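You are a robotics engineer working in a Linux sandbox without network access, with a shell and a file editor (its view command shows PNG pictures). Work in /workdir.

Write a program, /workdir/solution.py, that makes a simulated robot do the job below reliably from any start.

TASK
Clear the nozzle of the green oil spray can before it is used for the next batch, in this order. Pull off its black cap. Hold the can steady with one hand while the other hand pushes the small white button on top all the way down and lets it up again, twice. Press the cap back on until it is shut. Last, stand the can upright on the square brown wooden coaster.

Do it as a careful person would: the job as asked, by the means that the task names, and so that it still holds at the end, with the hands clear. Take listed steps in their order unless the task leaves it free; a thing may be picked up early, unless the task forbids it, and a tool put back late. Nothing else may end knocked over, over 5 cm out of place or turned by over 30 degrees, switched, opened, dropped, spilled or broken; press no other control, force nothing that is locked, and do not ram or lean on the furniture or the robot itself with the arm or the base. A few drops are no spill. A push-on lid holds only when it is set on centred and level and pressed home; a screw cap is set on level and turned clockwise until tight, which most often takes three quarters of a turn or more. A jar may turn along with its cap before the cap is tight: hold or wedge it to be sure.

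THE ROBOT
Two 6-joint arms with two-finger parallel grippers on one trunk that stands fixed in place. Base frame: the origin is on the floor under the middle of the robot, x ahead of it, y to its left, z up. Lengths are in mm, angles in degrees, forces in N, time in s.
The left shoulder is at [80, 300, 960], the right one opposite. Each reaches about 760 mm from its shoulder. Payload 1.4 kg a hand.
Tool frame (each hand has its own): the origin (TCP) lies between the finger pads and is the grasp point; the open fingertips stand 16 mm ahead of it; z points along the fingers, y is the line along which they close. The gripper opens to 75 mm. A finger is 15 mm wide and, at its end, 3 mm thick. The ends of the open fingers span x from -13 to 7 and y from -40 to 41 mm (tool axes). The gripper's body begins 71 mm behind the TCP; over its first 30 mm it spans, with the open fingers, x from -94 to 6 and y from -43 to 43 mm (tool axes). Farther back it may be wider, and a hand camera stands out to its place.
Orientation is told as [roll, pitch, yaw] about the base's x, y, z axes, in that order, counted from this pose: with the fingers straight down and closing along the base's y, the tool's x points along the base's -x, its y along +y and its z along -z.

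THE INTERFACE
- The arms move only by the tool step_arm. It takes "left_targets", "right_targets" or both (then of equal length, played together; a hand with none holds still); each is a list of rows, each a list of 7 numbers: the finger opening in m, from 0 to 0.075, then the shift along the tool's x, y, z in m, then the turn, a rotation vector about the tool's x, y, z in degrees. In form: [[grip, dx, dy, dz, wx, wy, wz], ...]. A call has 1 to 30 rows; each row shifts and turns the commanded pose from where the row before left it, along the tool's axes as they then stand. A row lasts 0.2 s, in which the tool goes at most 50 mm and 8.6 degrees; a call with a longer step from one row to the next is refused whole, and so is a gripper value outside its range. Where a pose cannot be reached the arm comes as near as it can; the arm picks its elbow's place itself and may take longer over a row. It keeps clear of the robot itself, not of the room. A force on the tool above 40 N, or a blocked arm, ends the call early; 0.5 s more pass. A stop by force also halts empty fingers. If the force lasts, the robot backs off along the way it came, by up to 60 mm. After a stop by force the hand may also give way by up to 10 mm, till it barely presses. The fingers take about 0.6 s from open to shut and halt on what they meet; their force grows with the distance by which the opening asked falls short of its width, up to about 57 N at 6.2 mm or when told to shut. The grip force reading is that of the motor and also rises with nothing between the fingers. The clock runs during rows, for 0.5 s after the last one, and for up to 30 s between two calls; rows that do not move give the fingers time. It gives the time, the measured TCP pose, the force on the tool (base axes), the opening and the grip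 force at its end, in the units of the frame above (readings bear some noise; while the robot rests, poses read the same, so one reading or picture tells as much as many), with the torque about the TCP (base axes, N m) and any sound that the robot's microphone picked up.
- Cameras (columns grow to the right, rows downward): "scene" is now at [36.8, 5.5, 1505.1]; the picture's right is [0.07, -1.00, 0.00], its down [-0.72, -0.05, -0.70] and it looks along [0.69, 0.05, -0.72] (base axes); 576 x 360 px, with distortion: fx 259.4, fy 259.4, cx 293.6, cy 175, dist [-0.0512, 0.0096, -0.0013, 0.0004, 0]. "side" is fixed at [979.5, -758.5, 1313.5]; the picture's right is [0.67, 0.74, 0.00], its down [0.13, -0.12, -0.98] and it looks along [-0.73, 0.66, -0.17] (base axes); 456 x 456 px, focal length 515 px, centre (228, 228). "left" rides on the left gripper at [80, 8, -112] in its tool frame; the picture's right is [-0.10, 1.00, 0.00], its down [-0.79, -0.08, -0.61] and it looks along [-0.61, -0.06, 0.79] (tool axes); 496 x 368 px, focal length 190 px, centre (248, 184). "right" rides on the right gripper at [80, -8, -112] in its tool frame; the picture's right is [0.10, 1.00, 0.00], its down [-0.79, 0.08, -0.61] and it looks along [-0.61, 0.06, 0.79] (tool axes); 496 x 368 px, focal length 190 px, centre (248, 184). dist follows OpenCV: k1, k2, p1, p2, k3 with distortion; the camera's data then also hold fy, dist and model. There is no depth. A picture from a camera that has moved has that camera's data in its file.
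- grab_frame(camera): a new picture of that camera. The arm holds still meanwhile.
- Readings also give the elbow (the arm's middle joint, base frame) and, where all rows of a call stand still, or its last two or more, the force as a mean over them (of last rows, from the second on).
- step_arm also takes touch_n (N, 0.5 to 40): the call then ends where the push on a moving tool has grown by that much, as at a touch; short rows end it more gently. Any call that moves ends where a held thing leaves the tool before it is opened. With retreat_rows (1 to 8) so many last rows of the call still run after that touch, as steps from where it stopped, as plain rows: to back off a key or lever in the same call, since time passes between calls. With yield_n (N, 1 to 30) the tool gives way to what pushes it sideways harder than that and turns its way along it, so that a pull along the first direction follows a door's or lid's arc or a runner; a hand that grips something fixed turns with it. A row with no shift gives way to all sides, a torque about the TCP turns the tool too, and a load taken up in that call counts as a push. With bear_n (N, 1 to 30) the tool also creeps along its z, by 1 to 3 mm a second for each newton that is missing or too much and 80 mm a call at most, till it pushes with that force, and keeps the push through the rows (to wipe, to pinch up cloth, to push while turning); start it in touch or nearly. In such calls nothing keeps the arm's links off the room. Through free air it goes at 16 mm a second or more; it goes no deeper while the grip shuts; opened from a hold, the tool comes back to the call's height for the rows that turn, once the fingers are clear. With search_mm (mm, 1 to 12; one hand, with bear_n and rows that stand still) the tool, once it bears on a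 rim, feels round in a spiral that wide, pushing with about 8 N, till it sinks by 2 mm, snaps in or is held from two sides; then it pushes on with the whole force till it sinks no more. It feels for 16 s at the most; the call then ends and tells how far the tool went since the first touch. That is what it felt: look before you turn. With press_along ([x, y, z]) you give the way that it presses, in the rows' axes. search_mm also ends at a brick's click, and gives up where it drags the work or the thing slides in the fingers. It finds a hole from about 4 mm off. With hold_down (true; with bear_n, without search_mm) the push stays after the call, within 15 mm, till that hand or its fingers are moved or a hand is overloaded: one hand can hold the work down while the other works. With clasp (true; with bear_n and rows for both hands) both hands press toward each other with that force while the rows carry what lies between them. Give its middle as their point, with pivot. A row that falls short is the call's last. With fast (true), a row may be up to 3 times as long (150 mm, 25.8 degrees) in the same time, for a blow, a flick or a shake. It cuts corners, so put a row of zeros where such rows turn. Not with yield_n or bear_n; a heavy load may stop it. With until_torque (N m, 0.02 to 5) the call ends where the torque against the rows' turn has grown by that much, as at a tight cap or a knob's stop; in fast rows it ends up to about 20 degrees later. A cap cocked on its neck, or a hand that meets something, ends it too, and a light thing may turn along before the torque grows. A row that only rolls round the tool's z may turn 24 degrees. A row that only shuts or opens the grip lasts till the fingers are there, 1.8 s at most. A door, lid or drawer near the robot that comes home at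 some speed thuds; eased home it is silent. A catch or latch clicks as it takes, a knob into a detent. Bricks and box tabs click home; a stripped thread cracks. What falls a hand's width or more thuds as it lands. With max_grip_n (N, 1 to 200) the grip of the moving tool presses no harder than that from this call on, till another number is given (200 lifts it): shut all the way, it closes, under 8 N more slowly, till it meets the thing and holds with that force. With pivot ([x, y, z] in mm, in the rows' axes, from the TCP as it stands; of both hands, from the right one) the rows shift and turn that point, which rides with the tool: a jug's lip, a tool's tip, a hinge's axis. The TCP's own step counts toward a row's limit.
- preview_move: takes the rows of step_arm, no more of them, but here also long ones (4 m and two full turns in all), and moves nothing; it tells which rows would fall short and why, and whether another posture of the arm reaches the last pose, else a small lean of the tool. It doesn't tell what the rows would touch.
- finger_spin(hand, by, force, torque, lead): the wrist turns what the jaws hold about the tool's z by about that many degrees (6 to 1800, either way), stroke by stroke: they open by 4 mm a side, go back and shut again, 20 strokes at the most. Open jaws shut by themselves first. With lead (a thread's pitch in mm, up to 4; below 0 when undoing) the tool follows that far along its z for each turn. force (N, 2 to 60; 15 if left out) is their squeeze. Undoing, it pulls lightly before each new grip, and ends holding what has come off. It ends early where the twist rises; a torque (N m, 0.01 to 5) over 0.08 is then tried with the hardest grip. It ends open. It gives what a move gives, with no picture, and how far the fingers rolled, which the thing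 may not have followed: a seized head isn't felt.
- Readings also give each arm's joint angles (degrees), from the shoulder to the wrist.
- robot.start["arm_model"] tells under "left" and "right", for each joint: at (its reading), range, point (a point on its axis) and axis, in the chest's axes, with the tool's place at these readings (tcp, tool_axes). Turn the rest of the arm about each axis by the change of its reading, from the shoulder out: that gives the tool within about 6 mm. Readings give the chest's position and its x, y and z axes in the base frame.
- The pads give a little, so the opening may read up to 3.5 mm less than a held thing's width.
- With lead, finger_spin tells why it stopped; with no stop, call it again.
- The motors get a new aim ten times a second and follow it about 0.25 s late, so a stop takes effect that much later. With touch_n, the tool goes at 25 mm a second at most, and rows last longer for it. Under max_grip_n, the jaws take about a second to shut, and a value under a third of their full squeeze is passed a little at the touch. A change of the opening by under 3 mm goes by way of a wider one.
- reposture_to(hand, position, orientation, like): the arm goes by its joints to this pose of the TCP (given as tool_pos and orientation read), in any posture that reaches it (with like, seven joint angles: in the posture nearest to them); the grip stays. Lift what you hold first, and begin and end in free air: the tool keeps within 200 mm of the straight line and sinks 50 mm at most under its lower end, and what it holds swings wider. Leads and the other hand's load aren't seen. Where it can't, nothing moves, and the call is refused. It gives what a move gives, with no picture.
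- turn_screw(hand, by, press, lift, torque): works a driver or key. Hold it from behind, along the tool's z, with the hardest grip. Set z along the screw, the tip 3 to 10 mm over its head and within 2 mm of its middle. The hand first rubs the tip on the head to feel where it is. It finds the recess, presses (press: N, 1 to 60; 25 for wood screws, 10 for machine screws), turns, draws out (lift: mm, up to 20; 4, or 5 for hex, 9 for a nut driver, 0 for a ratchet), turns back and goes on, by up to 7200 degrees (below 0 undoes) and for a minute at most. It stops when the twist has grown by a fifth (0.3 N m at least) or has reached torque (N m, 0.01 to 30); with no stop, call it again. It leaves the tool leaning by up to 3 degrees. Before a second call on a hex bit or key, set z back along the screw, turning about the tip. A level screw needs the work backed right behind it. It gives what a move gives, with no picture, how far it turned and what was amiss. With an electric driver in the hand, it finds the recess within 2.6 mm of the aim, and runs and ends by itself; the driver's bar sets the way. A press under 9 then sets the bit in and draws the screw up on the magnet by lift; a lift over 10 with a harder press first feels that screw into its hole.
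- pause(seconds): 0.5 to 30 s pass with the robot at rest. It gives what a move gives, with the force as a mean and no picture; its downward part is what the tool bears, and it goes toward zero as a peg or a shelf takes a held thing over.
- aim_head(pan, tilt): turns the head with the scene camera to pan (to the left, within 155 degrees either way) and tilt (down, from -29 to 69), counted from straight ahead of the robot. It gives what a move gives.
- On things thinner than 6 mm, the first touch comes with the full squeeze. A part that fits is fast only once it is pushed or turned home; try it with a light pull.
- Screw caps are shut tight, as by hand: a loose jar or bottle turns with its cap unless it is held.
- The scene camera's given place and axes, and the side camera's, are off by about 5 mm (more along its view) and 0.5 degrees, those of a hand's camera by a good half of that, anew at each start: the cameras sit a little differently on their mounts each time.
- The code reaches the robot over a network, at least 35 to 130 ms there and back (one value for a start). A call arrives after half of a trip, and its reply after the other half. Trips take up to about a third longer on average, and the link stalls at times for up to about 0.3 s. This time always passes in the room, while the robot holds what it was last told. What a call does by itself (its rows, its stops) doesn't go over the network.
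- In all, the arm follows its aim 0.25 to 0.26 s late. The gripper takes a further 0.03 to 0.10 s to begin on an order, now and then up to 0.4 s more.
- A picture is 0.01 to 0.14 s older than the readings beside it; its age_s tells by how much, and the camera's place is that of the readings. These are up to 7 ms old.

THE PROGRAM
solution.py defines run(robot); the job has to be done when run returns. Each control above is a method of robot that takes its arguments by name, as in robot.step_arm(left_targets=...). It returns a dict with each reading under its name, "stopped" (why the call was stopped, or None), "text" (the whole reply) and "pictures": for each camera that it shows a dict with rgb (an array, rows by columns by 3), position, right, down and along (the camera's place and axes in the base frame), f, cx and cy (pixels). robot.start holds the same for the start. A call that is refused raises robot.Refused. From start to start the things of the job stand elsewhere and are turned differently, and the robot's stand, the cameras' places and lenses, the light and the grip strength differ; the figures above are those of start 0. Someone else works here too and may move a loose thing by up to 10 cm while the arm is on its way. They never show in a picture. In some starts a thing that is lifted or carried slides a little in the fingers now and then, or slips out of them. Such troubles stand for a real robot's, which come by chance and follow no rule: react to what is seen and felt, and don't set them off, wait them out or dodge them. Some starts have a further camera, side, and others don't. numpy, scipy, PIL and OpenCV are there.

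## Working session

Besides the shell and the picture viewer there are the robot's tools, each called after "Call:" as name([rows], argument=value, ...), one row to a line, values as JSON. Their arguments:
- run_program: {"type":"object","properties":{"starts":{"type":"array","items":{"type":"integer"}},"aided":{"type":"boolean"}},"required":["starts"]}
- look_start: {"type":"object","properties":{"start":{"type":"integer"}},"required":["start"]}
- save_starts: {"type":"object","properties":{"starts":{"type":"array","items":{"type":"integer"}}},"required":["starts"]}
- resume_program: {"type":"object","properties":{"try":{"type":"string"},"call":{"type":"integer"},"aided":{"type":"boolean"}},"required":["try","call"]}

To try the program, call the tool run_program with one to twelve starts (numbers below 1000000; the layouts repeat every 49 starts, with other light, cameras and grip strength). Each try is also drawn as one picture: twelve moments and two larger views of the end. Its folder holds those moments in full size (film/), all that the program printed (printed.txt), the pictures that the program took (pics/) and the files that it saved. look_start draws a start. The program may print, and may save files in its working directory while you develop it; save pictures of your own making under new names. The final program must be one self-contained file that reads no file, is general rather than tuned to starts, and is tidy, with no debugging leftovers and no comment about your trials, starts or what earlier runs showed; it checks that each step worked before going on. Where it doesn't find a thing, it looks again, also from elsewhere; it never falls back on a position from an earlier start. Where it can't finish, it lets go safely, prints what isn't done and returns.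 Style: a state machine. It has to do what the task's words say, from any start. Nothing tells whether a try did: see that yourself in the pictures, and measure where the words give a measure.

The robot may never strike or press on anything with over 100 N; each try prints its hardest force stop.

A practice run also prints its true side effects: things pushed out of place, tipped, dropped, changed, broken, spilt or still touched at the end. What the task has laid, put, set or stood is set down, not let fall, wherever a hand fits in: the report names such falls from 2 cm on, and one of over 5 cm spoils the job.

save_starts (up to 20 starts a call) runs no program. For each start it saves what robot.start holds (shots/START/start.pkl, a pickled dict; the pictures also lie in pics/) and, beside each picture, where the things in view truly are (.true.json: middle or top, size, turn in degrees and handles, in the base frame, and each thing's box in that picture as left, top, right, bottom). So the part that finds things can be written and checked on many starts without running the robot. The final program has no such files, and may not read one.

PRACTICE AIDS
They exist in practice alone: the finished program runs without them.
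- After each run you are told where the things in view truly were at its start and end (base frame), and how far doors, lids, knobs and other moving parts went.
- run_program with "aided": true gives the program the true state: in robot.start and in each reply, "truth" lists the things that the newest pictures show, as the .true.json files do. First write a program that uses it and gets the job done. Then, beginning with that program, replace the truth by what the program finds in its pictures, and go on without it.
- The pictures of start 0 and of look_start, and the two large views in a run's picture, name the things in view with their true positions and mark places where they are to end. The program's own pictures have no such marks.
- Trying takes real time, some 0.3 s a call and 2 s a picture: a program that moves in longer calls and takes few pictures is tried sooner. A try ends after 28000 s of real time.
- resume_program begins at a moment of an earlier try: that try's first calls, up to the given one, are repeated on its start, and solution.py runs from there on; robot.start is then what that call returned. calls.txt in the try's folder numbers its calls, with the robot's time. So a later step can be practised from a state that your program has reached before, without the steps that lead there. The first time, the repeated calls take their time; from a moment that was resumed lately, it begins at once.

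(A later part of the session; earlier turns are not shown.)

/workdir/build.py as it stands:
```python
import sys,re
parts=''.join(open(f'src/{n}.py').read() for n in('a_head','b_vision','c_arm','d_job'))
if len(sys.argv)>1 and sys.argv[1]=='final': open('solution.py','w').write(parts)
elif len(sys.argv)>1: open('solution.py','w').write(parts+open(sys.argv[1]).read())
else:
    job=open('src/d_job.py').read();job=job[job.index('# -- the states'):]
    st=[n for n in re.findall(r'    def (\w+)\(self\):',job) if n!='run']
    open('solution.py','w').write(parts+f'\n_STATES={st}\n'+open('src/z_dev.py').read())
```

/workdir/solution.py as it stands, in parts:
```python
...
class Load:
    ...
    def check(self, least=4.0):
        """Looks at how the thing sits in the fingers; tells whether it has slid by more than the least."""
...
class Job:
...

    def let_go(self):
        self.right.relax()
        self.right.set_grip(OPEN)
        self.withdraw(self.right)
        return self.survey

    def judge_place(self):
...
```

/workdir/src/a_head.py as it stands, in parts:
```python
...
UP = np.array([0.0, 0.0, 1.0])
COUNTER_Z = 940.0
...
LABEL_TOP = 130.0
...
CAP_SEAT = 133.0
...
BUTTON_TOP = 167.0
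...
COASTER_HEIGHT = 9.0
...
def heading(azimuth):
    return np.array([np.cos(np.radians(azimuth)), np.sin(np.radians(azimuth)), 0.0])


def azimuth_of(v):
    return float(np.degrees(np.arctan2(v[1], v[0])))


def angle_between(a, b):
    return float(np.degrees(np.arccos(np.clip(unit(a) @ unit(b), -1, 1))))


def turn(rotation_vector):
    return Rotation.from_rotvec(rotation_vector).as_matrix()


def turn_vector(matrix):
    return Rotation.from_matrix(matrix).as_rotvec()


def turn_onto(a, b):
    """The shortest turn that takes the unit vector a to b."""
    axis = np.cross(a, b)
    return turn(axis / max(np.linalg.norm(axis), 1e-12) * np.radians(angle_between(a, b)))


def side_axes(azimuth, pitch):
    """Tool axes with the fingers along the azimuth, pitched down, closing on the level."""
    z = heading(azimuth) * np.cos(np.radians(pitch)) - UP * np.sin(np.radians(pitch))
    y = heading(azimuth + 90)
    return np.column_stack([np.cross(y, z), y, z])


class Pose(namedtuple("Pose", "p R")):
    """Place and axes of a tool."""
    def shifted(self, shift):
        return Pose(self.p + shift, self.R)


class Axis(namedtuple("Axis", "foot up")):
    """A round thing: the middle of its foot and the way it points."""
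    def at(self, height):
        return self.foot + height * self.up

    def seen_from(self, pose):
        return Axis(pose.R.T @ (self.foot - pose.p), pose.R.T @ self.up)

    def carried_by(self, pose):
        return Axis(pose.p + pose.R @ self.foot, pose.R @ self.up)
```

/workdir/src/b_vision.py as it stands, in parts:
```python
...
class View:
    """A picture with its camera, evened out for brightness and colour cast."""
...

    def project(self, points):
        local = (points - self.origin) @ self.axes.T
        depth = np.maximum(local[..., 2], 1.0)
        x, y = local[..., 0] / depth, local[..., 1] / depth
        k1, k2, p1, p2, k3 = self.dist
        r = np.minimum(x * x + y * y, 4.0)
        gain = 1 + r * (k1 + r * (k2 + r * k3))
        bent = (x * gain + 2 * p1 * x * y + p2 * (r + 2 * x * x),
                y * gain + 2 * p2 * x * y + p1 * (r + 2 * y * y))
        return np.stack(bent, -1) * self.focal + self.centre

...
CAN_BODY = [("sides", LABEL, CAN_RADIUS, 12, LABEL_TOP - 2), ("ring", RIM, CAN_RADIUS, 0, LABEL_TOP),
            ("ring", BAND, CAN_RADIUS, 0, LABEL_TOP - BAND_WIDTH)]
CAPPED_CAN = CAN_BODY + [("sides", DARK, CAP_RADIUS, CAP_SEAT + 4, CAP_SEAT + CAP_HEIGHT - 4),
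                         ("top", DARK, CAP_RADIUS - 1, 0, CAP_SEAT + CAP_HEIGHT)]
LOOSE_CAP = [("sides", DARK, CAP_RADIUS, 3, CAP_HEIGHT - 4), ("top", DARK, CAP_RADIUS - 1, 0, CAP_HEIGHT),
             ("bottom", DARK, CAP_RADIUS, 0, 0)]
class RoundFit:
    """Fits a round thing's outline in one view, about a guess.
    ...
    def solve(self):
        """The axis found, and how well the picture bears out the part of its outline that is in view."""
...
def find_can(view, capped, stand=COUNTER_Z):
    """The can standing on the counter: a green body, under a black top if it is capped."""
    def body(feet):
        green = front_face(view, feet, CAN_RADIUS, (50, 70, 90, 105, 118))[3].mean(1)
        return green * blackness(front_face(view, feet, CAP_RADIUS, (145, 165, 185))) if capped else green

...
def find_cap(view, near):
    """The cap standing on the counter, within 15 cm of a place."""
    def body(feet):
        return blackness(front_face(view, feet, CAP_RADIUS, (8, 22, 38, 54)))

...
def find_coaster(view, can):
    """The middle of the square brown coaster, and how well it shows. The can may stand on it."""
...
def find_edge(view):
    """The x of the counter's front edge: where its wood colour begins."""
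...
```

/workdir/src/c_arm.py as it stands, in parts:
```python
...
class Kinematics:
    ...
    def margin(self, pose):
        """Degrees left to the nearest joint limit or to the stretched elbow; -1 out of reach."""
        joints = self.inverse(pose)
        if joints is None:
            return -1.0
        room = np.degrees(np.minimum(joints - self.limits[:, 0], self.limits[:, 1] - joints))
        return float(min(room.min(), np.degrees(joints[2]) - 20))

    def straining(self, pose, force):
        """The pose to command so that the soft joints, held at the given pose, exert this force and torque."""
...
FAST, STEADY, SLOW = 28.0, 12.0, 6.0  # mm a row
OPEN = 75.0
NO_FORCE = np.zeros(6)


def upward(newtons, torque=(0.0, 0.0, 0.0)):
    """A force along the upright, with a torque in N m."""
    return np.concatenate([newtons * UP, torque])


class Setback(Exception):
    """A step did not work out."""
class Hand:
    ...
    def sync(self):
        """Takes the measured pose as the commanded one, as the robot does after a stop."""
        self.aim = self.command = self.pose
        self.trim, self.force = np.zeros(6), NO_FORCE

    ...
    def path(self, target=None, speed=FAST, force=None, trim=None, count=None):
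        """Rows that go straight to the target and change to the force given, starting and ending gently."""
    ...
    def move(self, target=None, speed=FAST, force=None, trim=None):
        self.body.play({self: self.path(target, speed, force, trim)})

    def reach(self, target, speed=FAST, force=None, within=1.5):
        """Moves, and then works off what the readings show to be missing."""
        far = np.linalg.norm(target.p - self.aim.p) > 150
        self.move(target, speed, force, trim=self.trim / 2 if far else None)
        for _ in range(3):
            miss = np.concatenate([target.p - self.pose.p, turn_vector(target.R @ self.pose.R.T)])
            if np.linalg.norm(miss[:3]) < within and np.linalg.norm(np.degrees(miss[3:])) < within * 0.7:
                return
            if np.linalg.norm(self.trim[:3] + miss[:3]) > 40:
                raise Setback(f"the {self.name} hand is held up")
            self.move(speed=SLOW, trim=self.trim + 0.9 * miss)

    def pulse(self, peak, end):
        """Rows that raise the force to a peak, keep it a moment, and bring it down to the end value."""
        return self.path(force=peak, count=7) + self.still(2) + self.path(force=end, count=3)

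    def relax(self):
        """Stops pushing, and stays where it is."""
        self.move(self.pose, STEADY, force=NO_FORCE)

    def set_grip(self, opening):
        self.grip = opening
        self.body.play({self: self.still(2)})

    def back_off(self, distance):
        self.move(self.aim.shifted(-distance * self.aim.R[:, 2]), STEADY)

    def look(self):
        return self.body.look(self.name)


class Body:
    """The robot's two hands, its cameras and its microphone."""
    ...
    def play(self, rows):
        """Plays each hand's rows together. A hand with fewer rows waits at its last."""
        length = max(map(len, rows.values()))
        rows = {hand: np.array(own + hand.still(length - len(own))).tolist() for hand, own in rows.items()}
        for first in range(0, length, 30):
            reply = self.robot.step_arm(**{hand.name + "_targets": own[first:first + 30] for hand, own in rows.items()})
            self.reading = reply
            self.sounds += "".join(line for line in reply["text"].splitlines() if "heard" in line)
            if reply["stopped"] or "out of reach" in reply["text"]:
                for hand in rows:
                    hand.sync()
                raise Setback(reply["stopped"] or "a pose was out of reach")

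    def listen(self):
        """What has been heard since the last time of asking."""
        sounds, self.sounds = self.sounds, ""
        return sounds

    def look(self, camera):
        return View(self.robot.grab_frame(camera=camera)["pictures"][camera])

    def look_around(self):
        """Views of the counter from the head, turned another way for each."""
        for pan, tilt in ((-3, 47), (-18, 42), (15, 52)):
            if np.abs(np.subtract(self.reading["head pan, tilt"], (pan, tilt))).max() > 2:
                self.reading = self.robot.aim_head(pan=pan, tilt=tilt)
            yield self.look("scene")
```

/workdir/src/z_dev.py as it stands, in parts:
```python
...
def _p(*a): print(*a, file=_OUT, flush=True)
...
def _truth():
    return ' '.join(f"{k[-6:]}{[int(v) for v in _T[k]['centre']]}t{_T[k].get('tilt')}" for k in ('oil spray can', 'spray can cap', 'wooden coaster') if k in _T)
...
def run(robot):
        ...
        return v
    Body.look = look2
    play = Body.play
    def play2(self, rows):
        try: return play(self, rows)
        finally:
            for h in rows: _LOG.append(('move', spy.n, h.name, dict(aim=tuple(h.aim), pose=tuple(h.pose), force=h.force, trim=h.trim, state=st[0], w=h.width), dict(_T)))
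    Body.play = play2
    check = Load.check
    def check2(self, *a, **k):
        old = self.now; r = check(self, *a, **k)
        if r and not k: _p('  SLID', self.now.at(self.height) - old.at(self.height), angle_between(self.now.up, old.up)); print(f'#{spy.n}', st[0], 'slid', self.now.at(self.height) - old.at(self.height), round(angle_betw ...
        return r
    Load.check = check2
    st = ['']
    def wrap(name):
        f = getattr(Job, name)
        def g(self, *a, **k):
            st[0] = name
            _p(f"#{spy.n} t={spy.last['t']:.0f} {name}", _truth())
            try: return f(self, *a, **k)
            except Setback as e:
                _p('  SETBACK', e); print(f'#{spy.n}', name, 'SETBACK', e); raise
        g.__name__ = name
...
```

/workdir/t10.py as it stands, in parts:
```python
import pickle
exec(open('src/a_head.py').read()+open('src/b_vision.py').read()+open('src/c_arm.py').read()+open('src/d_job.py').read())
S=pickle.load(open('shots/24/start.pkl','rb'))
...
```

```bash
cd /workdir && cp -r src src_v1 && python - <<'E'
import re
p='src/b_vision.py';s=open(p).read()
s=s.replace('''    def project(self, points):''','''    def hide_rows(self, first):
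        self.maps[first:] = np.nan

    def project(self, points):''',1)
open(p,'w').write(s)

p='src/c_arm.py';s=open(p).read()
s=s.replace('''OPEN = 75.0
''','''OPEN = 75.0
GRIPPER_ROW = 250  # from this row on, a hand's camera sees its own gripper
''')
old=s[s.index('    def reach(self'):s.index('    def pulse(self')]
new='''    def reach(self, target, speed=FAST, force=None, within=1.5):
        """Moves, and then works off what the readings show to be missing."""
        far = np.linalg.norm(target.p - self.aim.p) > 150
        self.move(target, speed, force, trim=self.trim / 2 if far else None)
        for _ in range(3):
            miss = np.concatenate([target.p - self.pose.p, turn_vector(target.R @ self.pose.R.T)])
            if np.linalg.norm(miss[:3]) < within and np.linalg.norm(np.degrees(miss[3:])) < within * 0.7:
                break
            if np.linalg.norm(self.trim[:3] + miss[:3]) > 45:
                break
            self.move(target, SLOW, trim=self.trim + 0.9 * miss)
        if np.linalg.norm(target.p - self.pose.p) > within + 9:
            raise Setback(f"the {self.name} hand does not get to its place")

'''
s=s.replace(old,new)
s=s.replace('''    def look(self):
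        return self.body.look(self.name)
''','''    def look(self):
        view = self.body.look(self.name)
        view.hide_rows(GRIPPER_ROW)
        return view
''')
old=s[s.index('            if reply["stopped"] or "out of reach"'):s.index('    def listen(self')]
new='''            if reply["stopped"] or "out of reach" in reply["text"]:
                short = max(np.linalg.norm(hand.aim.p - hand.pose.p) for hand in rows)
                for hand in rows:
                    hand.sync()
                if reply["stopped"] or short > 30:
                    raise Setback(reply["stopped"] or "a pose was out of reach")
                return

'''
s=s.replace(old,new)
open(p,'w').write(s)
E
cat > src/d_job.py <<'E'


# ---------------------------------------------------------------- the job

# How a hand takes a thing: the tool point's height on its axis, how far short of the axis, the pitch.
Grasp = namedtuple("Grasp", "height short pitch")
CAN_GRASP = Grasp(96.0, 4.0, 11.0)  # low enough to keep off the cap, pitched to keep the camera off the counter
CAP_GRASP = Grasp(43.0, 3.0, 30.0)
SEATED_CAP_GRASP = CAP_GRASP._replace(height=CAP_SEAT + CAP_GRASP.height)
ON_BUTTON = Grasp(BUTTON_TOP + 7.0, 0.0, 12.0)

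# The hands work face to face at a spot near the counter's edge, where both are at their stiffest.
HOLD_AZIMUTH, BUTTON_AZIMUTH, PARK_AZIMUTH = 90.0, -67.0, -45.0
CAP_AZIMUTHS = (-62.0, -54.0, -46.0)
SPOT_TO_CAP_PLACE = np.array([5.0, 135.0, 0.0])
CAN_WEIGHT = 2.6
CARRY_HEIGHT = 23.0
CLEAR_OF_BUTTON = 52.0
PRESSES = 2
MOST_SETBACKS = 8


def grasp_pose(thing, grasp, azimuth, standoff=0.0):
    level = turn_onto(UP, thing.up)
    R = level @ side_axes(azimuth, grasp.pitch)
    return Pose(thing.at(grasp.height) - grasp.short * level @ heading(azimuth) - standoff * R[:, 2], R)


def swung(pose, about, to, angle):
    """The pose, turned about the upright through one point and moved with it to another."""
    spin = turn(np.radians(angle) * UP)
    return Pose(to + spin @ (pose.p - about), spin @ pose.R)


def level_distance(a, b):
    return float(np.linalg.norm((a - b)[:2]))


def sight(hand, pieces, guess, height, spread, least_score=0.45):
    """Where the hand's camera sees a round thing that should be near the guess.

    The spread is the doubt about the guess: sideways, along the axis, and in its lean.
    """
    view = hand.look()
    for doubt in (np.array(spread), np.maximum(spread, (16, 16, 5))):
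        thing, score = RoundFit(view, pieces, guess, height, doubt).solve()
        if score > least_score:
            return thing
    raise Setback(f"the {hand.name} hand does not see what it is after")


def close_in(hand, pieces, thing, grasp, azimuth, standoffs, raised=0.0):
    """Steers the hand up to a thing by its own camera; gives the thing as last seen."""
    def goal(standoff):
        return grasp_pose(thing, grasp, azimuth, standoff).shifted(raised * UP)

    hand.reach(goal(standoffs[0]).shifted((30 - raised) * UP), within=5)
    spread = (14, 14, 4)
    for standoff in standoffs[1:]:
        thing = sight(hand, pieces, thing, grasp.height, spread)
        spread = (8, 5, 2.5)
        way, ahead = goal(standoff).p - hand.pose.p, goal(standoff).R[:, 2]
        if abs(way @ goal(standoff).R[:, 1]) > 8:
            hand.move(goal(standoff + way @ ahead), STEADY)
        hand.reach(goal(standoff), STEADY, within=3 if standoff else 1.5)
    for _ in range(3):
        thing = sight(hand, pieces, thing, grasp.height, (5, 3, 2))
        if np.linalg.norm(goal(0).p - hand.pose.p) < 3 and angle_between(goal(0).R[:, 1], hand.pose.R[:, 1]) < 2:
            break
        hand.reach(goal(0), SLOW)
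    return thing


class Load:
    """A thing in a hand. Poses are given as for the first grip; a slide in the fingers is made up for."""

    def __init__(self, hand, pieces, thing, grasp, azimuth, weight=0.0):
        self.hand, self.pieces, self.height, self.weight = hand, pieces, grasp.height, weight
        self.thing = close_in(hand, pieces, thing, grasp, azimuth, (90, 35, 0))
        hand.set_grip(0)
        if not hand.holding:
            raise Setback(f"the {hand.name} hand closed to {hand.width:.0f} mm")
        self.taken_at = hand.pose
        self.first = self.now = self.thing.seen_from(self.taken_at)

    def corrected(self, pose):
        R = pose.R @ turn_onto(self.now.up, self.first.up)
        return Pose(pose.p + pose.R @ self.first.foot - R @ self.now.foot, R)

    def seat(self):
        """Looks at how the thing sits in the fingers."""
        hand = self.hand
        if not hand.holding:
            raise Setback(f"the {hand.name} hand has lost its load")
        return sight(hand, self.pieces, self.now.carried_by(hand.pose), self.height, (3, 11, 3), 0.34).seen_from(hand.pose)

    def has_slid(self):
        seen = self.seat()
        shift = seen.at(self.height) - self.now.at(self.height)
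        slid = abs(shift @ self.now.up) > 6 or np.linalg.norm(shift) > 10 or angle_between(seen.up, self.now.up) > 7
        if slid:
            self.now = seen
        return slid

    def carry(self, pose, speed=STEADY, within=3.0):
        for _ in range(3):
            self.hand.move(self.corrected(pose), speed, force=upward(self.weight))
            if not self.has_slid():
                break
        self.hand.reach(self.corrected(pose), SLOW, within=within)

    def lower(self, pose):
        """Lowers the thing till its stand bears it, and lets go."""
        self.hand.move(self.corrected(pose).shifted(-4 * UP), SLOW / 2)
        self.hand.move(force=upward(-1.0))
        self.hand.let_go()

    def set_down(self, pose):
        self.carry(pose.shifted(10 * UP), SLOW, within=2.0)
        self.lower(pose)

    def set_down_here(self):
        here = self.hand.pose
        angle = azimuth_of(here.R[:, 2]) - azimuth_of(self.taken_at.R[:, 2])
        self.lower(swung(self.taken_at, self.taken_at.p, np.append(here.p[:2], self.taken_at.p[2]), angle))


class Job:
    """The state machine. Each state does one step, checks it, and names the next state."""

    def __init__(self, robot):
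        self.body = Body(robot)
        self.left, self.right = self.body.left, self.body.right
        self.edge = self.can = self.coaster = self.cap_place = None  # as the head sees them
        self.can_for_left = None  # as the left hand sees it
        self.cap_azimuth = None
        self.carried_can = self.carried_cap = None
        self.capped, self.presses, self.shut, self.placed = True, 0, False, False

    # -- things that several states do

    @property
    def can_pieces(self):
        return CAPPED_CAN if self.capped else CAN_BODY

    @staticmethod
    def home(hand):
        """Beside the hand's shoulder, clear of the work and of the head's view."""
        place = np.array([335.0, 1.1 * hand.arm.base[1], 1110.0])
        return Pose(place, side_axes(hand.arm.radial(place), 15))

    def go_home(self, hand):
        if hand.pose.p[2] < COUNTER_Z:
            hand.move(Pose(np.array([min(hand.aim.p[0], 300), hand.aim.p[1], 1015]), hand.aim.R))
        hand.move(self.home(hand), force=NO_FORCE, trim=np.zeros(6))

    def withdraw(self, hand):
        if np.linalg.norm(hand.pose.p - self.home(hand).p) > 40:
            hand.back_off(70)
            hand.move(hand.aim.shifted(25 * UP), STEADY)
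            self.go_home(hand)

    def locate(self):
        """Finds the counter's edge, the coaster and the can from the head, and whether the cap is on."""
        for view in self.body.look_around():
            bare, bare_score = find_can(view, capped=False)
            coaster, coaster_score = find_coaster(view, bare.foot)
            stand = COUNTER_Z + COASTER_HEIGHT * (level_distance(bare.foot, coaster) < 55)
            can, can_score = find_can(view, True, stand)
            capped = can_score > max(0.45, 0.75 * bare_score)
            edge, edge_score = find_edge(view)
            if (capped or bare_score > 0.5) and coaster_score > 0.22 and edge_score > 0.1:
                self.can, self.capped, self.coaster, self.edge = can if capped else bare, capped, coaster, edge
                self.shut &= capped
                return
        raise Setback("the can or the coaster is not to be seen")

    def follow_coaster(self):
        """Notes the coaster's new place if it has been moved."""
        coaster, score = find_coaster(self.body.look("scene"), self.coaster)
        if score > 0.28 and 12 < level_distance(coaster, self.coaster) < 130:
            self.coaster = coaster

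    def work_spot(self):
        spots = [np.array([self.edge + 62, y, COUNTER_Z]) for y in (100, 120, 140, 160, 180)]
        return next((spot for spot in spots if level_distance(spot, self.coaster) > 115), spots[-1])

    def coaster_top(self):
        return self.coaster + COASTER_HEIGHT * UP

    @staticmethod
    def can_azimuth(hand, place, wish):
        """The azimuth nearest to the wish, up to 20 degrees off the radial, and the room that it leaves."""
        radial = hand.arm.radial(place)
        for lean in (20, 10, 0):
            azimuth = float(np.clip(np.clip(wish, radial - lean, radial + lean), -62, 62))
            room = hand.arm.margin(grasp_pose(Axis(place, UP), CAN_GRASP, azimuth).shifted(CARRY_HEIGHT * UP))
            if room > 20:
                break
        return azimuth, room

    def move_can(self, hand, azimuth, goal, end_azimuth):
        """Lifts the can a little, carries it in short stretches to where goal() says, and sets it down there."""
        load = self.carried_can = Load(hand, self.can_pieces, self.can, CAN_GRASP, azimuth, CAN_WEIGHT)
        middle = load.taken_at.p + CAN_GRASP.short * heading(azimuth)

        def pose(foot, angle):
            return swung(load.taken_at, middle, middle + foot - self.can.foot, angle)

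        foot, angle = np.append(self.can.foot[:2], COUNTER_Z + CARRY_HEIGHT), 0.0
        load.carry(pose(foot, angle), SLOW)
        stretches = None
        while stretches != 1 or level_distance(foot, goal()) > 1:
            stretches = 1 + int(level_distance(foot, goal()) / 110)
            foot = foot + (goal() - foot) * [1, 1, 0] / stretches
            angle += (end_azimuth - azimuth - angle) / stretches
            load.carry(pose(foot, angle))
            self.follow_coaster()
        load.set_down(pose(goal(), angle))
        self.carried_can, self.can = None, Axis(goal(), UP)

    def over_can(self, gap, standoff=0.0):
        """The left hand's pose with the held cap in line with the can, this far above its seat.

        Higher up, the hand tips back: that spares reach and lifts the cap's far rim over the button.
        """
        can, cap = self.can_for_left, self.carried_cap.now
        R = grasp_pose(can, CAP_GRASP, self.cap_azimuth).R
        tip = turn(-np.radians(np.interp(gap, (30, CLEAR_OF_BUTTON), (0, 12))) * R[:, 1])
        R = tip @ turn_onto(R @ cap.up, can.up) @ R
        return Pose(can.at(CAP_SEAT + gap) - R @ cap.foot - standoff * heading(self.cap_azimuth), R)

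    # -- the states

    def get_ready(self):
        self.go_home(self.right)
        self.go_home(self.left)
        return self.survey

    def survey(self):
        self.locate()
        if self.shut:
            self.placed = level_distance(self.can.foot, self.coaster) < 12
            return None if self.placed else self.stand_can
        return self.bring_can if level_distance(self.can.foot, self.work_spot()) > 25 else self.hold_can

    def bring_can(self):
        hand, end_azimuth = self.right, HOLD_AZIMUTH - 15
        azimuth, room = self.can_azimuth(hand, self.can.foot, end_azimuth)
        if room < 15 and self.can.foot[1] > 0:
            hand, end_azimuth = self.left, self.left.arm.radial(self.work_spot())
            azimuth, room = self.can_azimuth(hand, self.can.foot, end_azimuth)
        self.move_can(hand, azimuth, self.work_spot, end_azimuth)
        if hand is self.left:
            self.withdraw(hand)
        else:
            hand.back_off(70)
        return self.hold_can

    def hold_can(self):
        Load(self.right, self.can_pieces, self.can, CAN_GRASP, HOLD_AZIMUTH)
        self.can_for_left = self.can
        lifted = [grasp_pose(self.can, SEATED_CAP_GRASP, azimuth).shifted(70 * UP) for azimuth in CAP_AZIMUTHS]
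        self.cap_azimuth = next((azimuth for azimuth, pose in zip(CAP_AZIMUTHS, lifted)
                                 if self.left.arm.margin(pose) >= 0), CAP_AZIMUTHS[-1])
        if self.capped:
            return self.pull_cap
        return self.press_button if self.presses < PRESSES else self.fetch_cap

    def pull_cap(self):
        left, right = self.left, self.right
        cap = Load(left, CAPPED_CAN, self.can_for_left, SEATED_CAP_GRASP, self.cap_azimuth)
        self.can_for_left, self.cap_place = cap.thing, self.can.foot + SPOT_TO_CAP_PLACE
        cap.pieces, cap.height = LOOSE_CAP, CAP_GRASP.height
        cap.first = cap.now = Axis(cap.first.at(CAP_SEAT), cap.first.up)
        for pull in (11, 14, 18, 23):
            self.body.play({left: left.pulse(upward(pull), upward(7)), right: right.pulse(upward(-pull), upward(-7))})
            if left.pose.p[2] > cap.taken_at.p[2] + 20:
                break
        else:
            raise Setback("the cap does not come off")
        if not left.holding:
            raise Setback("the fingers slid off the cap")
        self.capped, self.carried_cap = False, cap
        self.body.play({left: left.path(self.over_can(CLEAR_OF_BUTTON), force=NO_FORCE, count=6),
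                        right: right.path(force=NO_FORCE, count=6)})
        return self.park_cap

    def park_cap(self):
        left, cap = self.left, self.carried_cap
        seat = cap.first.carried_by(cap.taken_at)
        foot = self.can_for_left.at(CAP_SEAT) + SPOT_TO_CAP_PLACE - CAP_SEAT * seat.up
        parked = swung(cap.taken_at, seat.foot, foot, PARK_AZIMUTH - azimuth_of(cap.taken_at.R[:, 2]))
        self.cap_place = self.can.foot + SPOT_TO_CAP_PLACE
        if level_distance(left.pose.p, self.can_for_left.at(CAP_SEAT)) < 70:
            left.reach(self.over_can(CLEAR_OF_BUTTON), STEADY, within=4)
            if cap.has_slid():
                left.reach(self.over_can(CLEAR_OF_BUTTON), STEADY, within=4)
            left.move(self.over_can(CLEAR_OF_BUTTON, 80), STEADY)
        cap.carry(parked.shifted(30 * UP))
        cap.set_down(parked)
        self.carried_cap = None
        left.back_off(60)
        sight(left, LOOSE_CAP, cap.first.carried_by(parked), CAP_GRASP.height, (8, 6, 3))
        self.go_home(left)
        return self.press_button if self.presses < PRESSES else self.fetch_cap

    def press_button(self):
        left = self.left
        left.set_grip(0)
        standoffs = (70, 30, 0)
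        while self.presses < PRESSES:
            self.can_for_left = close_in(left, CAN_BODY, self.can_for_left, ON_BUTTON, BUTTON_AZIMUTH, standoffs, 15)
            above, standoffs = left.aim, (0,)
            left.move(above.shifted(-15 * UP), SLOW)
            self.body.listen()
            give = np.linalg.norm(left.arm.straining(left.aim, upward(-10)).p - left.aim.p) / 10
            self.body.play({left: left.pulse(upward(-22), upward(-min(15, 82 / give)))})
            clicked = "click" in self.body.listen()
            left.move(force=NO_FORCE)
            left.reach(above, SLOW, within=3)
            if not (clicked and self.right.holding):
                raise Setback("the button did not click")
            self.presses += 1
        self.withdraw(left)
        left.set_grip(OPEN)
        return self.fetch_cap

    def fetch_cap(self):
        for view in self.body.look_around():
            cap, score = find_cap(view, self.cap_place)
            if score > 0.5:
                self.cap_place = cap.foot
                self.carried_cap = Load(self.left, LOOSE_CAP, cap, CAP_GRASP, PARK_AZIMUTH)
                self.carried_cap.carry(self.carried_cap.taken_at.shifted(25 * UP), SLOW)
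                return self.shut_cap
        raise Setback("the cap is not to be seen")

    def shut_cap(self):
        left, cap = self.left, self.carried_cap
        left.move(self.over_can(30, 85), STEADY)
        cap.now = cap.seat()
        left.reach(self.over_can(CLEAR_OF_BUTTON, 75), STEADY, within=4)
        for gap in (CLEAR_OF_BUTTON, 25):
            left.reach(self.over_can(gap), STEADY, within=3)
            self.can_for_left = sight(left, CAN_BODY, self.can_for_left, LABEL_TOP, (5, 4, 2))
        left.reach(self.over_can(16), SLOW)
        left.move(self.over_can(0), SLOW / 2)
        self.body.listen()
        self.body.play({left: left.pulse(upward(-20), upward(-5))})
        left.move(force=NO_FORCE)
        if "snap" not in self.body.listen():
            raise Setback("the cap did not snap shut")
        self.capped, self.shut, self.carried_cap = True, True, None
        return self.let_go

    def let_go(self):
        for hand in (self.left, self.right):
            hand.let_go()
            self.withdraw(hand)
        return self.survey

    def recover(self):
        """Puts down what the hands carry, so that the job can go on from a fresh look."""
        can, self.carried_can = self.carried_can, None
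        if can and can.hand.holding:
            can.set_down_here()
        self.left.relax()
        self.right.relax()
        if self.carried_cap and self.left.holding:
            return self.park_cap
        self.carried_cap = None
        return self.let_go

    def run(self):
        state, setbacks = self.get_ready, 0
        for _ in range(80):
            try:
                state = state()
            except (Setback, self.body.robot.Refused) as setback:
                print("Setback:", setback)
                state, setbacks = self.recover, setbacks + 1
            if state is None or setbacks > MOST_SETBACKS + 2 or (setbacks > MOST_SETBACKS and state == self.survey):
                break
        steps = {"pressing the button twice": self.presses == PRESSES, "shutting the cap": self.shut,
                 "standing the can on the coaster": self.placed}
        undone = [step for step, done in steps.items() if not done]
        print("Not done: " + ", ".join(undone) if undone else "Done.")


def run(robot):
    Job(robot).run()
E
python - <<'E'
p='/workdir/src/c_arm.py';s=open(p).read()
s=s.replace('''    def back_off(self''','''    def let_go(self):
        if self.grip != OPEN:
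            self.relax()
            self.set_grip(OPEN)

    def back_off(self''')
open(p,'w').write(s)
p='/workdir/src/z_dev.py';s=open(p).read()
a=s.index('    check = Load.check');b=s.index("    st = ['']")
s=s[:a]+'''    check = Load.has_slid
    def check2(self):
        old = self.now; r = check(self)
        if r: _p('  SLID', self.now.at(self.height) - old.at(self.height), angle_between(self.now.up, old.up)); print(f'#{spy.n}', st[0], 'slid', self.now.at(self.height) - old.at(self.height), round(angle_between(self.now.up, old.up)))
        return r
    Load.has_slid = check2
    fc = Job.follow_coaster
    def fc2(self):
        old = self.coaster; fc(self)
        if self.coaster is not old: _p('  COASTER MOVED', old, self.coaster, _truth()); print(f'#{spy.n} coaster moved', old, self.coaster)
    Job.follow_coaster = fc2
'''+s[b:]
s=s.replace("print(f'#{spy.n}', name, 'SETBACK', e); raise","print(f'#{spy.n}', name, end=' '); raise")
open(p,'w').write(s)
E
cd /workdir && python build.py && python -c "import ast;ast.parse(open('solution.py').read())" && cat > t12.py <<'E'
import pickle,json,glob,time
exec(open('src/a_head.py').read()+open('src/b_vision.py').read())
r=[]
for f in sorted(glob.glob('runs/020_*/log.pkl')):
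  for e in pickle.load(open(f,'rb')):
    if e[0]=='scene':
        v=View(e[2][1]);t=time.time();a,qa=find_can(v,False);b,qb=find_can(v,True)
        print(f[8:16],e[1],e[3]['state'],'bare %.2f capped %.2f'%(qa,qb),np.linalg.norm(a.foot-b.foot).round(),round(time.time()-t,1))
for s in range(49):
    v=View(pickle.load(open(f'shots/{s}/start.pkl','rb'))['pictures']['scene']);a,qa=find_can(v,False);b,qb=find_can(v,True)
    print(s,'%.2f %.2f %d'%(qa,qb,np.linalg.norm(a.foot-b.foot)),end='; ')
E
python t12.py
```

```text
_start1/ 5 survey bare 0.66 capped 0.71 0.0 0.6
_start15 6 survey bare 0.68 capped 0.71 1.0 0.5
_start15 122 fetch_cap bare 0.45 capped 0.14 36.0 0.5
_start15 166 survey bare 0.67 capped 0.73 1.0 0.4
_start15 205 survey bare 0.65 capped 0.72 2.0 0.4
_start21 6 survey bare 0.63 capped 0.68 2.0 0.4
_start24 6 survey bare 0.62 capped 0.69 1.0 0.4
_start32 6 survey bare 0.67 capped 0.71 1.0 0.4
_start39 6 survey bare 0.65 capped 0.70 0.0 0.4
_start39 135 fetch_cap bare 0.38 capped 0.14 46.0 0.4
_start39 177 survey bare 0.67 capped 0.72 0.0 0.4
_start4/ 4 survey bare 0.64 capped 0.68 0.0 0.4
_start4/ 121 fetch_cap bare 0.26 capped 0.06 43.0 0.4
_start4/ 161 survey bare 0.64 capped 0.71 1.0 0.4
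_start4/ 202 survey bare 0.65 capped 0.68 1.0 0.5
_start46 4 survey bare 0.62 capped 0.69 0.0 0.4
0 0.62 0.67 0; 1 0.66 0.71 0; 2 0.62 0.68 0; 3 0.61 0.69 1; 4 0.64 0.68 1; 5 0.65 0.70 0; 6 0.62 0.67 2; 7 0.67 0.71 0; 8 0.59 0.64 1; 9 0.58 0.65 1; 10 0.58 0.67 1; 11 0.66 0.71 1; 12 0.64 0.70 1; 13 0.62 0.67 0; 14 0.64 0.69 0; 15 0.69 0.73 0; 16 0.65 0.71 0; 17 0.64 0.71 0; 18 0.67 0.72 1; 19 0.61 0.67 0; 20 0.58 0.63 1; 21 0.62 0.66 0; 22 0.67 0.73 1; 23 0.63 0.69 1; 24 0.61 0.68 0; 25 0.64 0.71 0; 26 0.63 0.69 0; 27 0.68 0.72 0; 28 0.66 0.72 0; 29 0.65 0.69 1; 30 0.62 0.67 0; 31 0.60 0.64 1; 32 0.67 0.71 1; 33 0.64 0.71 0; 34 0.65 0.70 0; 35 0.59 0.67 1; 36 0.62 0.69 0; 37 0.61 0.66 0; 38 0.65 0.68 1; 39 0.66 0.71 0; 40 0.61 0.69 0; 41 0.62 0.69 0; 42 0.59 0.67 0; 43 0.61 0.67 0; 44 0.66 0.70 0; 45 0.61 0.68 0; 46 0.64 0.70 0; 47 0.65 0.71 0; 48 0.60 0.64 1; 
```

Call:
run_program(starts=[1,24,32,39,21,46,38,2], aided=true)

```text
start 1: the program ran to its end; ended at 673 s after 612 calls; force stops 0; side effects: oil spray is still touched; oil spray/cap is still touched; picture: runs/021_start1/film.png
truly, at the start (base frame, mm): oil spray can middle [548.0, 131.0, 1016.0], turned -132.0 degrees; wooden coaster middle [553.0, -94.0, 944.0], turned -90.0 degrees; spray can cap middle [548.0, 131.0, 1104.0], turned -132.0 degrees; right baking cupboard door middle [518.0, -346.0, 525.0], turned to 0.0 degrees (shut 0.0, open 108.0)
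truly, at the end (base frame, mm): oil spray can middle [506.0, 116.0, 1016.0], turned -119.0 degrees; spray button middle [506.0, 117.0, 1101.0], slid to -0.0 (shut 0.0, open 3.0); wooden coaster middle [553.0, -94.0, 944.0], turned -90.0 degrees; spray can cap middle [502.0, 113.0, 1156.0], turned -116.0 degrees; side plate middle [850.0, 75.0, 950.0], turned -90.0 degrees
truly, parts that move: right baking cupboard door turns from 0 (shut) to 108 (open) degrees: 0 at the start, 0 to 0 on the way, 0 at the end; spray button slides from 0 (shut) to 3 (open) mm: -0 at the start, -0 to 2.8 on the way, -0 at the end
#143 shut_cap Setback: the left hand does not see what it is after
#187 shut_cap Setback: the left hand does not see what it is after
#238 shut_cap Setback: the left hand does not see what it is after
#290 shut_cap Setback: the left hand does not see what it is after
#339 shut_cap Setback: the left hand does not see what it is after
#385 shut_cap Setback: the left hand does not see what it is after
#425 shut_cap Setback: the left hand does not see what it is after
#471 shut_cap Setback: the left hand does not see what it is after
#519 shut_cap Setback: the left hand does not see what it is after
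#566 shut_cap Setback: the left hand does not see what it is after
#612 shut_cap Setback: the left hand does not see what it is after
Not done: shutting the cap, standing the can on the coaster

start 24: the program ran to its end; ended at 678 s after 605 calls; force stops 0; side effects: oil spray is still touched; oil spray/cap is still touched; picture: runs/021_start24/film.png
truly, at the start (base frame, mm): oil spray can middle [609.0, 57.0, 1016.0], turned 15.0 degrees; wooden coaster middle [643.0, -84.0, 944.0], turned -179.0 degrees; spray can cap middle [609.0, 57.0, 1104.0], turned 15.0 degrees; right baking cupboard door middle [568.0, -396.0, 525.0], turned to 0.0 degrees (shut 0.0, open 108.0)
truly, at the end (base frame, mm): oil spray can middle [552.0, 105.0, 1016.0], turned 35.0 degrees; spray button middle [552.0, 107.0, 1101.0], slid to -0.0 (shut 0.0, open 3.0); wooden coaster middle [643.0, -84.0, 944.0], turned -179.0 degrees; spray can cap middle [545.0, 100.0, 1156.0], turned 32.0 degrees; side plate middle [900.0, 25.0, 950.0], turned -90.0 degrees; cooling rack middle [920.0, 350.0, 949.0], turned -90.0 degrees
truly, parts that move: right baking cupboard door turns from 0 (shut) to 108 (open) degrees: 0 at the start, 0 to 0 on the way, 0 at the end; spray button slides from 0 (shut) to 3 (open) mm: -0 at the start, -0 to 2.4 on the way, -0 at the end
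#154 shut_cap Setback: the left hand does not see what it is after
#198 shut_cap Setback: the left hand does not see what it is after
#242 shut_cap Setback: the left hand does not see what it is after
#290 shut_cap Setback: the left hand does not see what it is after
#334 shut_cap Setback: the left hand does not see what it is after
#381 shut_cap Setback: the left hand does not see what it is after
#427 shut_cap Setback: the left hand does not see what it is after
#471 shut_cap Setback: the left hand does not see what it is after
#513 shut_cap Setback: the left hand does not see what it is after
#557 shut_cap Setback: the left hand does not see what it is after
#605 shut_cap Setback: the left hand does not see what it is after
Not done: shutting the cap, standing the can on the coaster

start 32: the program ran to its end; ended at 657 s after 590 calls; force stops 0; side effects: oil spray is still touched; oil spray/cap is still touched; picture: runs/021_start32/film.png
truly, at the start (base frame, mm): oil spray can middle [550.0, -139.0, 1016.0], turned 25.0 degrees; wooden coaster middle [584.0, -301.0, 944.0], turned 78.0 degrees; spray can cap middle [550.0, -139.0, 1104.0], turned 25.0 degrees; right baking cupboard door middle [468.0, -446.0, 525.0], turned to 0.0 degrees (shut 0.0, open 108.0)
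truly, at the end (base frame, mm): oil spray can middle [455.0, 107.0, 1016.0], turned 62.0 degrees; spray button middle [455.0, 108.0, 1101.0], slid to -0.0 (shut 0.0, open 3.0); wooden coaster middle [584.0, -301.0, 944.0], turned 78.0 degrees; spray can cap middle [452.0, 103.0, 1156.0], turned 71.0 degrees; side plate middle [800.0, -25.0, 950.0], turned -90.0 degrees; cooling rack middle [820.0, 300.0, 949.0], turned -90.0 degrees
truly, parts that move: right baking cupboard door turns from 0 (shut) to 108 (open) degrees: 0 at the start, 0 to 0 on the way, 0 at the end; spray button slides from 0 (shut) to 3 (open) mm: -0 at the start, -0 to 2.5 on the way, -0 at the end; top drawer slides from 0 (shut) to 615 (open) mm: 0 at the start, 0 to 0 on the way, 0 at the end
#166 shut_cap Setback: the left hand does not see what it is after
#208 shut_cap Setback: the left hand does not see what it is after
#251 shut_cap Setback: the left hand does not see what it is after
#294 shut_cap Setback: the left hand does not see what it is after
#334 shut_cap Setback: the left hand does not see what it is after
#375 shut_cap Setback: the left hand does not see what it is after
#419 shut_cap Setback: the left hand does not see what it is after
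#460 shut_cap Setback: the left hand does not see what it is after
#502 shut_cap Setback: the left hand does not see what it is after
#546 shut_cap Setback: the left hand does not see what it is after
#590 shut_cap Setback: the left hand does not see what it is after
Not done: shutting the cap, standing the can on the coaster

start 39: the program ran to its end; ended at 314 s after 259 calls; force stops 0; side effects: none; picture: runs/021_start39/film.png
truly, at the start (base frame, mm): oil spray can middle [618.0, 242.0, 1016.0], turned -138.0 degrees; wooden coaster middle [646.0, -144.0, 944.0], turned 48.0 degrees; spray can cap middle [618.0, 242.0, 1104.0], turned -138.0 degrees; right baking cupboard door middle [518.0, -246.0, 525.0], turned to 0.0 degrees (shut 0.0, open 108.0); left baking cupboard door middle [518.0, 182.0, 525.0], turned to 0.0 degrees (shut 0.0, open 108.0)
truly, at the end (base frame, mm): oil spray can middle [498.0, 107.0, 1016.0], turned -138.0 degrees; wooden coaster middle [646.0, -144.0, 944.0], turned 48.0 degrees; spray can cap middle [498.0, 107.0, 1104.0], turned -136.0 degrees
truly, parts that move: right baking cupboard door turns from 0 (shut) to 108 (open) degrees: 0 at the start, 0 to 0 on the way, 0 at the end; left baking cupboard door turns from 0 (shut) to 108 (open) degrees: 0 at the start, 0 to 0 on the way, 0 at the end; spray button slides from 0 (shut) to 3 (open) mm: -0 at the start, -0 to 2.2 on the way, -0 at the end
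#158 shut_cap Setback: the left hand does not see what it is after
#200 shut_cap Setback: the left hand does not see what it is after
Traceback (most recent call last):
  File "solution.py", line 1095, in run
    try: _run0(spy)
         ~~~~~^^^^^
  File "solution.py", line 1021, in run
    Job(robot).run()
    ~~~~~~~~~~~~~~^^
  File "solution.py", line 1008, in run
    state = state()
  File "solution.py", line 1088, in g
    try: return f(self, *a, **k)
                ~^^^^^^^^^^^^^^^
  File "solution.py", line 873, in survey
    return None if self.placed else self.stand_can
                                    ^^^^^^^^^^^^^^
AttributeError: 'Job' object has no attribute 'stand_can'

start 21: the program ran to its end; ended at 325 s after 276 calls; force stops 0; side effects: none; picture: runs/021_start21/film.png
truly, at the start (base frame, mm): oil spray can middle [615.0, 145.0, 1016.0], turned 96.0 degrees; wooden coaster middle [631.0, -333.0, 944.0], turned 73.0 degrees; spray can cap middle [615.0, 145.0, 1104.0], turned 96.0 degrees; right baking cupboard door middle [518.0, -446.0, 525.0], turned to 0.0 degrees (shut 0.0, open 108.0)
truly, at the end (base frame, mm): oil spray can middle [505.0, 89.0, 1016.0], turned 121.0 degrees; wooden coaster middle [631.0, -333.0, 944.0], turned 73.0 degrees; spray can cap middle [505.0, 89.0, 1104.0], turned 114.0 degrees
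truly, parts that move: right baking cupboard door turns from 0 (shut) to 108 (open) degrees: 0 at the start, 0 to 0 on the way, 0 at the end; top drawer slides from 0 (shut) to 615 (open) mm: 0 at the start, 0 to 0 on the way, 0 at the end; spray button slides from 0 (shut) to 3 (open) mm: -0 at the start, -0 to 2.4 on the way, -0 at the end
#102 park_cap slid [-9.5 -4.8  6.6] 2
#174 shut_cap Setback: the left hand does not see what it is after
#216 shut_cap Setback: the left hand does not see what it is after
Traceback (most recent call last):
  File "solution.py", line 1095, in run
    try: _run0(spy)
         ~~~~~^^^^^
  File "solution.py", line 1021, in run
    Job(robot).run()
    ~~~~~~~~~~~~~~^^
  File "solution.py", line 1008, in run
    state = state()
  File "solution.py", line 1088, in g
    try: return f(self, *a, **k)
                ~^^^^^^^^^^^^^^^
  File "solution.py", line 873, in survey
    return None if self.placed else self.stand_can
                                    ^^^^^^^^^^^^^^
AttributeError: 'Job' object has no attribute 'stand_can'

start 46: the program ran to its end; ended at 655 s after 586 calls; force stops 0; side effects: oil spray is still touched; oil spray/cap is still touched; picture: runs/021_start46/film.png
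truly, at the start (base frame, mm): oil spray can middle [430.0, 125.0, 1016.0], turned -18.0 degrees; wooden coaster middle [404.0, -216.0, 944.0], turned -180.0 degrees; spray can cap middle [430.0, 125.0, 1104.0], turned -18.0 degrees
truly, at the end (base frame, mm): oil spray can middle [418.0, 124.0, 1016.0], turned -6.0 degrees; spray button middle [418.0, 124.0, 1101.0], slid to -0.0 (shut 0.0, open 3.0); wooden coaster middle [404.0, -216.0, 944.0], turned -180.0 degrees; spray can cap middle [416.0, 122.0, 1157.0], turned 21.0 degrees; side plate middle [750.0, 25.0, 950.0], turned -90.0 degrees; cooling rack middle [770.0, 350.0, 949.0], turned -90.0 degrees
truly, parts that move: spray button slides from 0 (shut) to 3 (open) mm: -0 at the start, -0 to 3 on the way, -0 at the end; top drawer slides from 0 (shut) to 615 (open) mm: 0 at the start, 0 to 0 on the way, 0 at the end
#139 shut_cap Setback: the left hand does not see what it is after
#185 shut_cap Setback: the left hand does not see what it is after
#231 shut_cap Setback: the left hand does not see what it is after
#279 shut_cap Setback: the left hand does not see what it is after
#325 shut_cap Setback: the left hand does not see what it is after
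#364 shut_cap Setback: the left hand does not see what it is after
#410 shut_cap Setback: the left hand does not see what it is after
#456 shut_cap Setback: the left hand does not see what it is after
#497 shut_cap Setback: the left hand does not see what it is after
#541 shut_cap Setback: the left hand does not see what it is after
#586 shut_cap Setback: the left hand does not see what it is after
Not done: shutting the cap, standing the can on the coaster

start 38: the program ran to its end; ended at 643 s after 572 calls; force stops 0; side effects: oil spray is still touched; oil spray/cap is still touched; picture: runs/021_start38/film.png
truly, at the start (base frame, mm): oil spray can middle [604.0, 97.0, 1016.0], turned -136.0 degrees; wooden coaster middle [650.0, -102.0, 944.0], turned -149.0 degrees; spray can cap middle [604.0, 97.0, 1104.0], turned -136.0 degrees; right baking cupboard door middle [568.0, -396.0, 525.0], turned to 0.0 degrees (shut 0.0, open 108.0)
truly, at the end (base frame, mm): oil spray can middle [555.0, 92.0, 1016.0], turned -116.0 degrees; spray button middle [555.0, 92.0, 1101.0], slid to -0.0 (shut 0.0, open 3.0); wooden coaster middle [650.0, -102.0, 944.0], turned -149.0 degrees; spray can cap middle [544.0, 89.0, 1157.0], turned -139.0 degrees; side plate middle [900.0, 25.0, 950.0], turned -90.0 degrees
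truly, parts that move: right baking cupboard door turns from 0 (shut) to 108 (open) degrees: 0 at the start, 0 to 0 on the way, 0 at the end; spray button slides from 0 (shut) to 3 (open) mm: -0 at the start, -0 to 2.1 on the way, -0 at the end; top drawer slides from 0 (shut) to 615 (open) mm: 0 at the start, 0 to 0 on the way, 0 at the end
#32 coaster moved [644.  -89.3 940. ] [631.4 -69.3 940. ]
#143 shut_cap Setback: the left hand does not see what it is after
#185 shut_cap Setback: the left hand does not see what it is after
#228 shut_cap Setback: the left hand does not see what it is after
#274 shut_cap Setback: the left hand does not see what it is after
#318 shut_cap Setback: the left hand does not see what it is after
#361 shut_cap Setback: the left hand does not see what it is after
#403 shut_cap Setback: the left hand does not see what it is after
#445 shut_cap Setback: the left hand does not see what it is after
#489 shut_cap Setback: the left hand does not see what it is after
#530 shut_cap Setback: the left hand does not see what it is after
#572 shut_cap Setback: the left hand does not see what it is after
Not done: shutting the cap, standing the can on the coaster

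start 2: the program ran to its end; ended at 449 s after 335 calls; force stops 0; side effects: none; picture: runs/021_start2/film.png
truly, at the start (base frame, mm): oil spray can middle [568.0, 90.0, 1016.0], turned -62.0 degrees; wooden coaster middle [511.0, -225.0, 944.0], turned -22.0 degrees; spray can cap middle [568.0, 90.0, 1104.0], turned -62.0 degrees
truly, at the end (base frame, mm): oil spray can middle [405.0, 115.0, 1016.0], turned -41.0 degrees; wooden coaster middle [511.0, -225.0, 944.0], turned -22.0 degrees; spray can cap middle [413.0, 133.0, 1098.0], turned -51.0 degrees; measuring jug middle [715.0, -490.0, 1012.0], turned -70.0 degrees
truly, parts that move: kitchen scale tare button slides from 0 (shut) to 2 (open) mm: -0 at the start, -0 to -0 on the way, -0 at the end
#92 pull_cap Setback: stopped in row 12 (left hand): the held thing left the tool; the commanded pose is now the measured one
#125 pull_cap Setback: the left hand does not see what it is after
#157 pull_cap Setback: the left hand does not see what it is after
#178 pull_cap Setback: the left hand does not see what it is after
#208 press_button Setback: the left hand does not see what it is after
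#236 pull_cap Setback: the left hand does not see what it is after
#268 press_button Setback: the left hand does not see what it is after
#300 pull_cap Setback: the left hand does not see what it is after
#325 pull_cap Setback: the left hand does not see what it is after
Not done: pressing the button twice, shutting the cap, standing the can on the coaster
```

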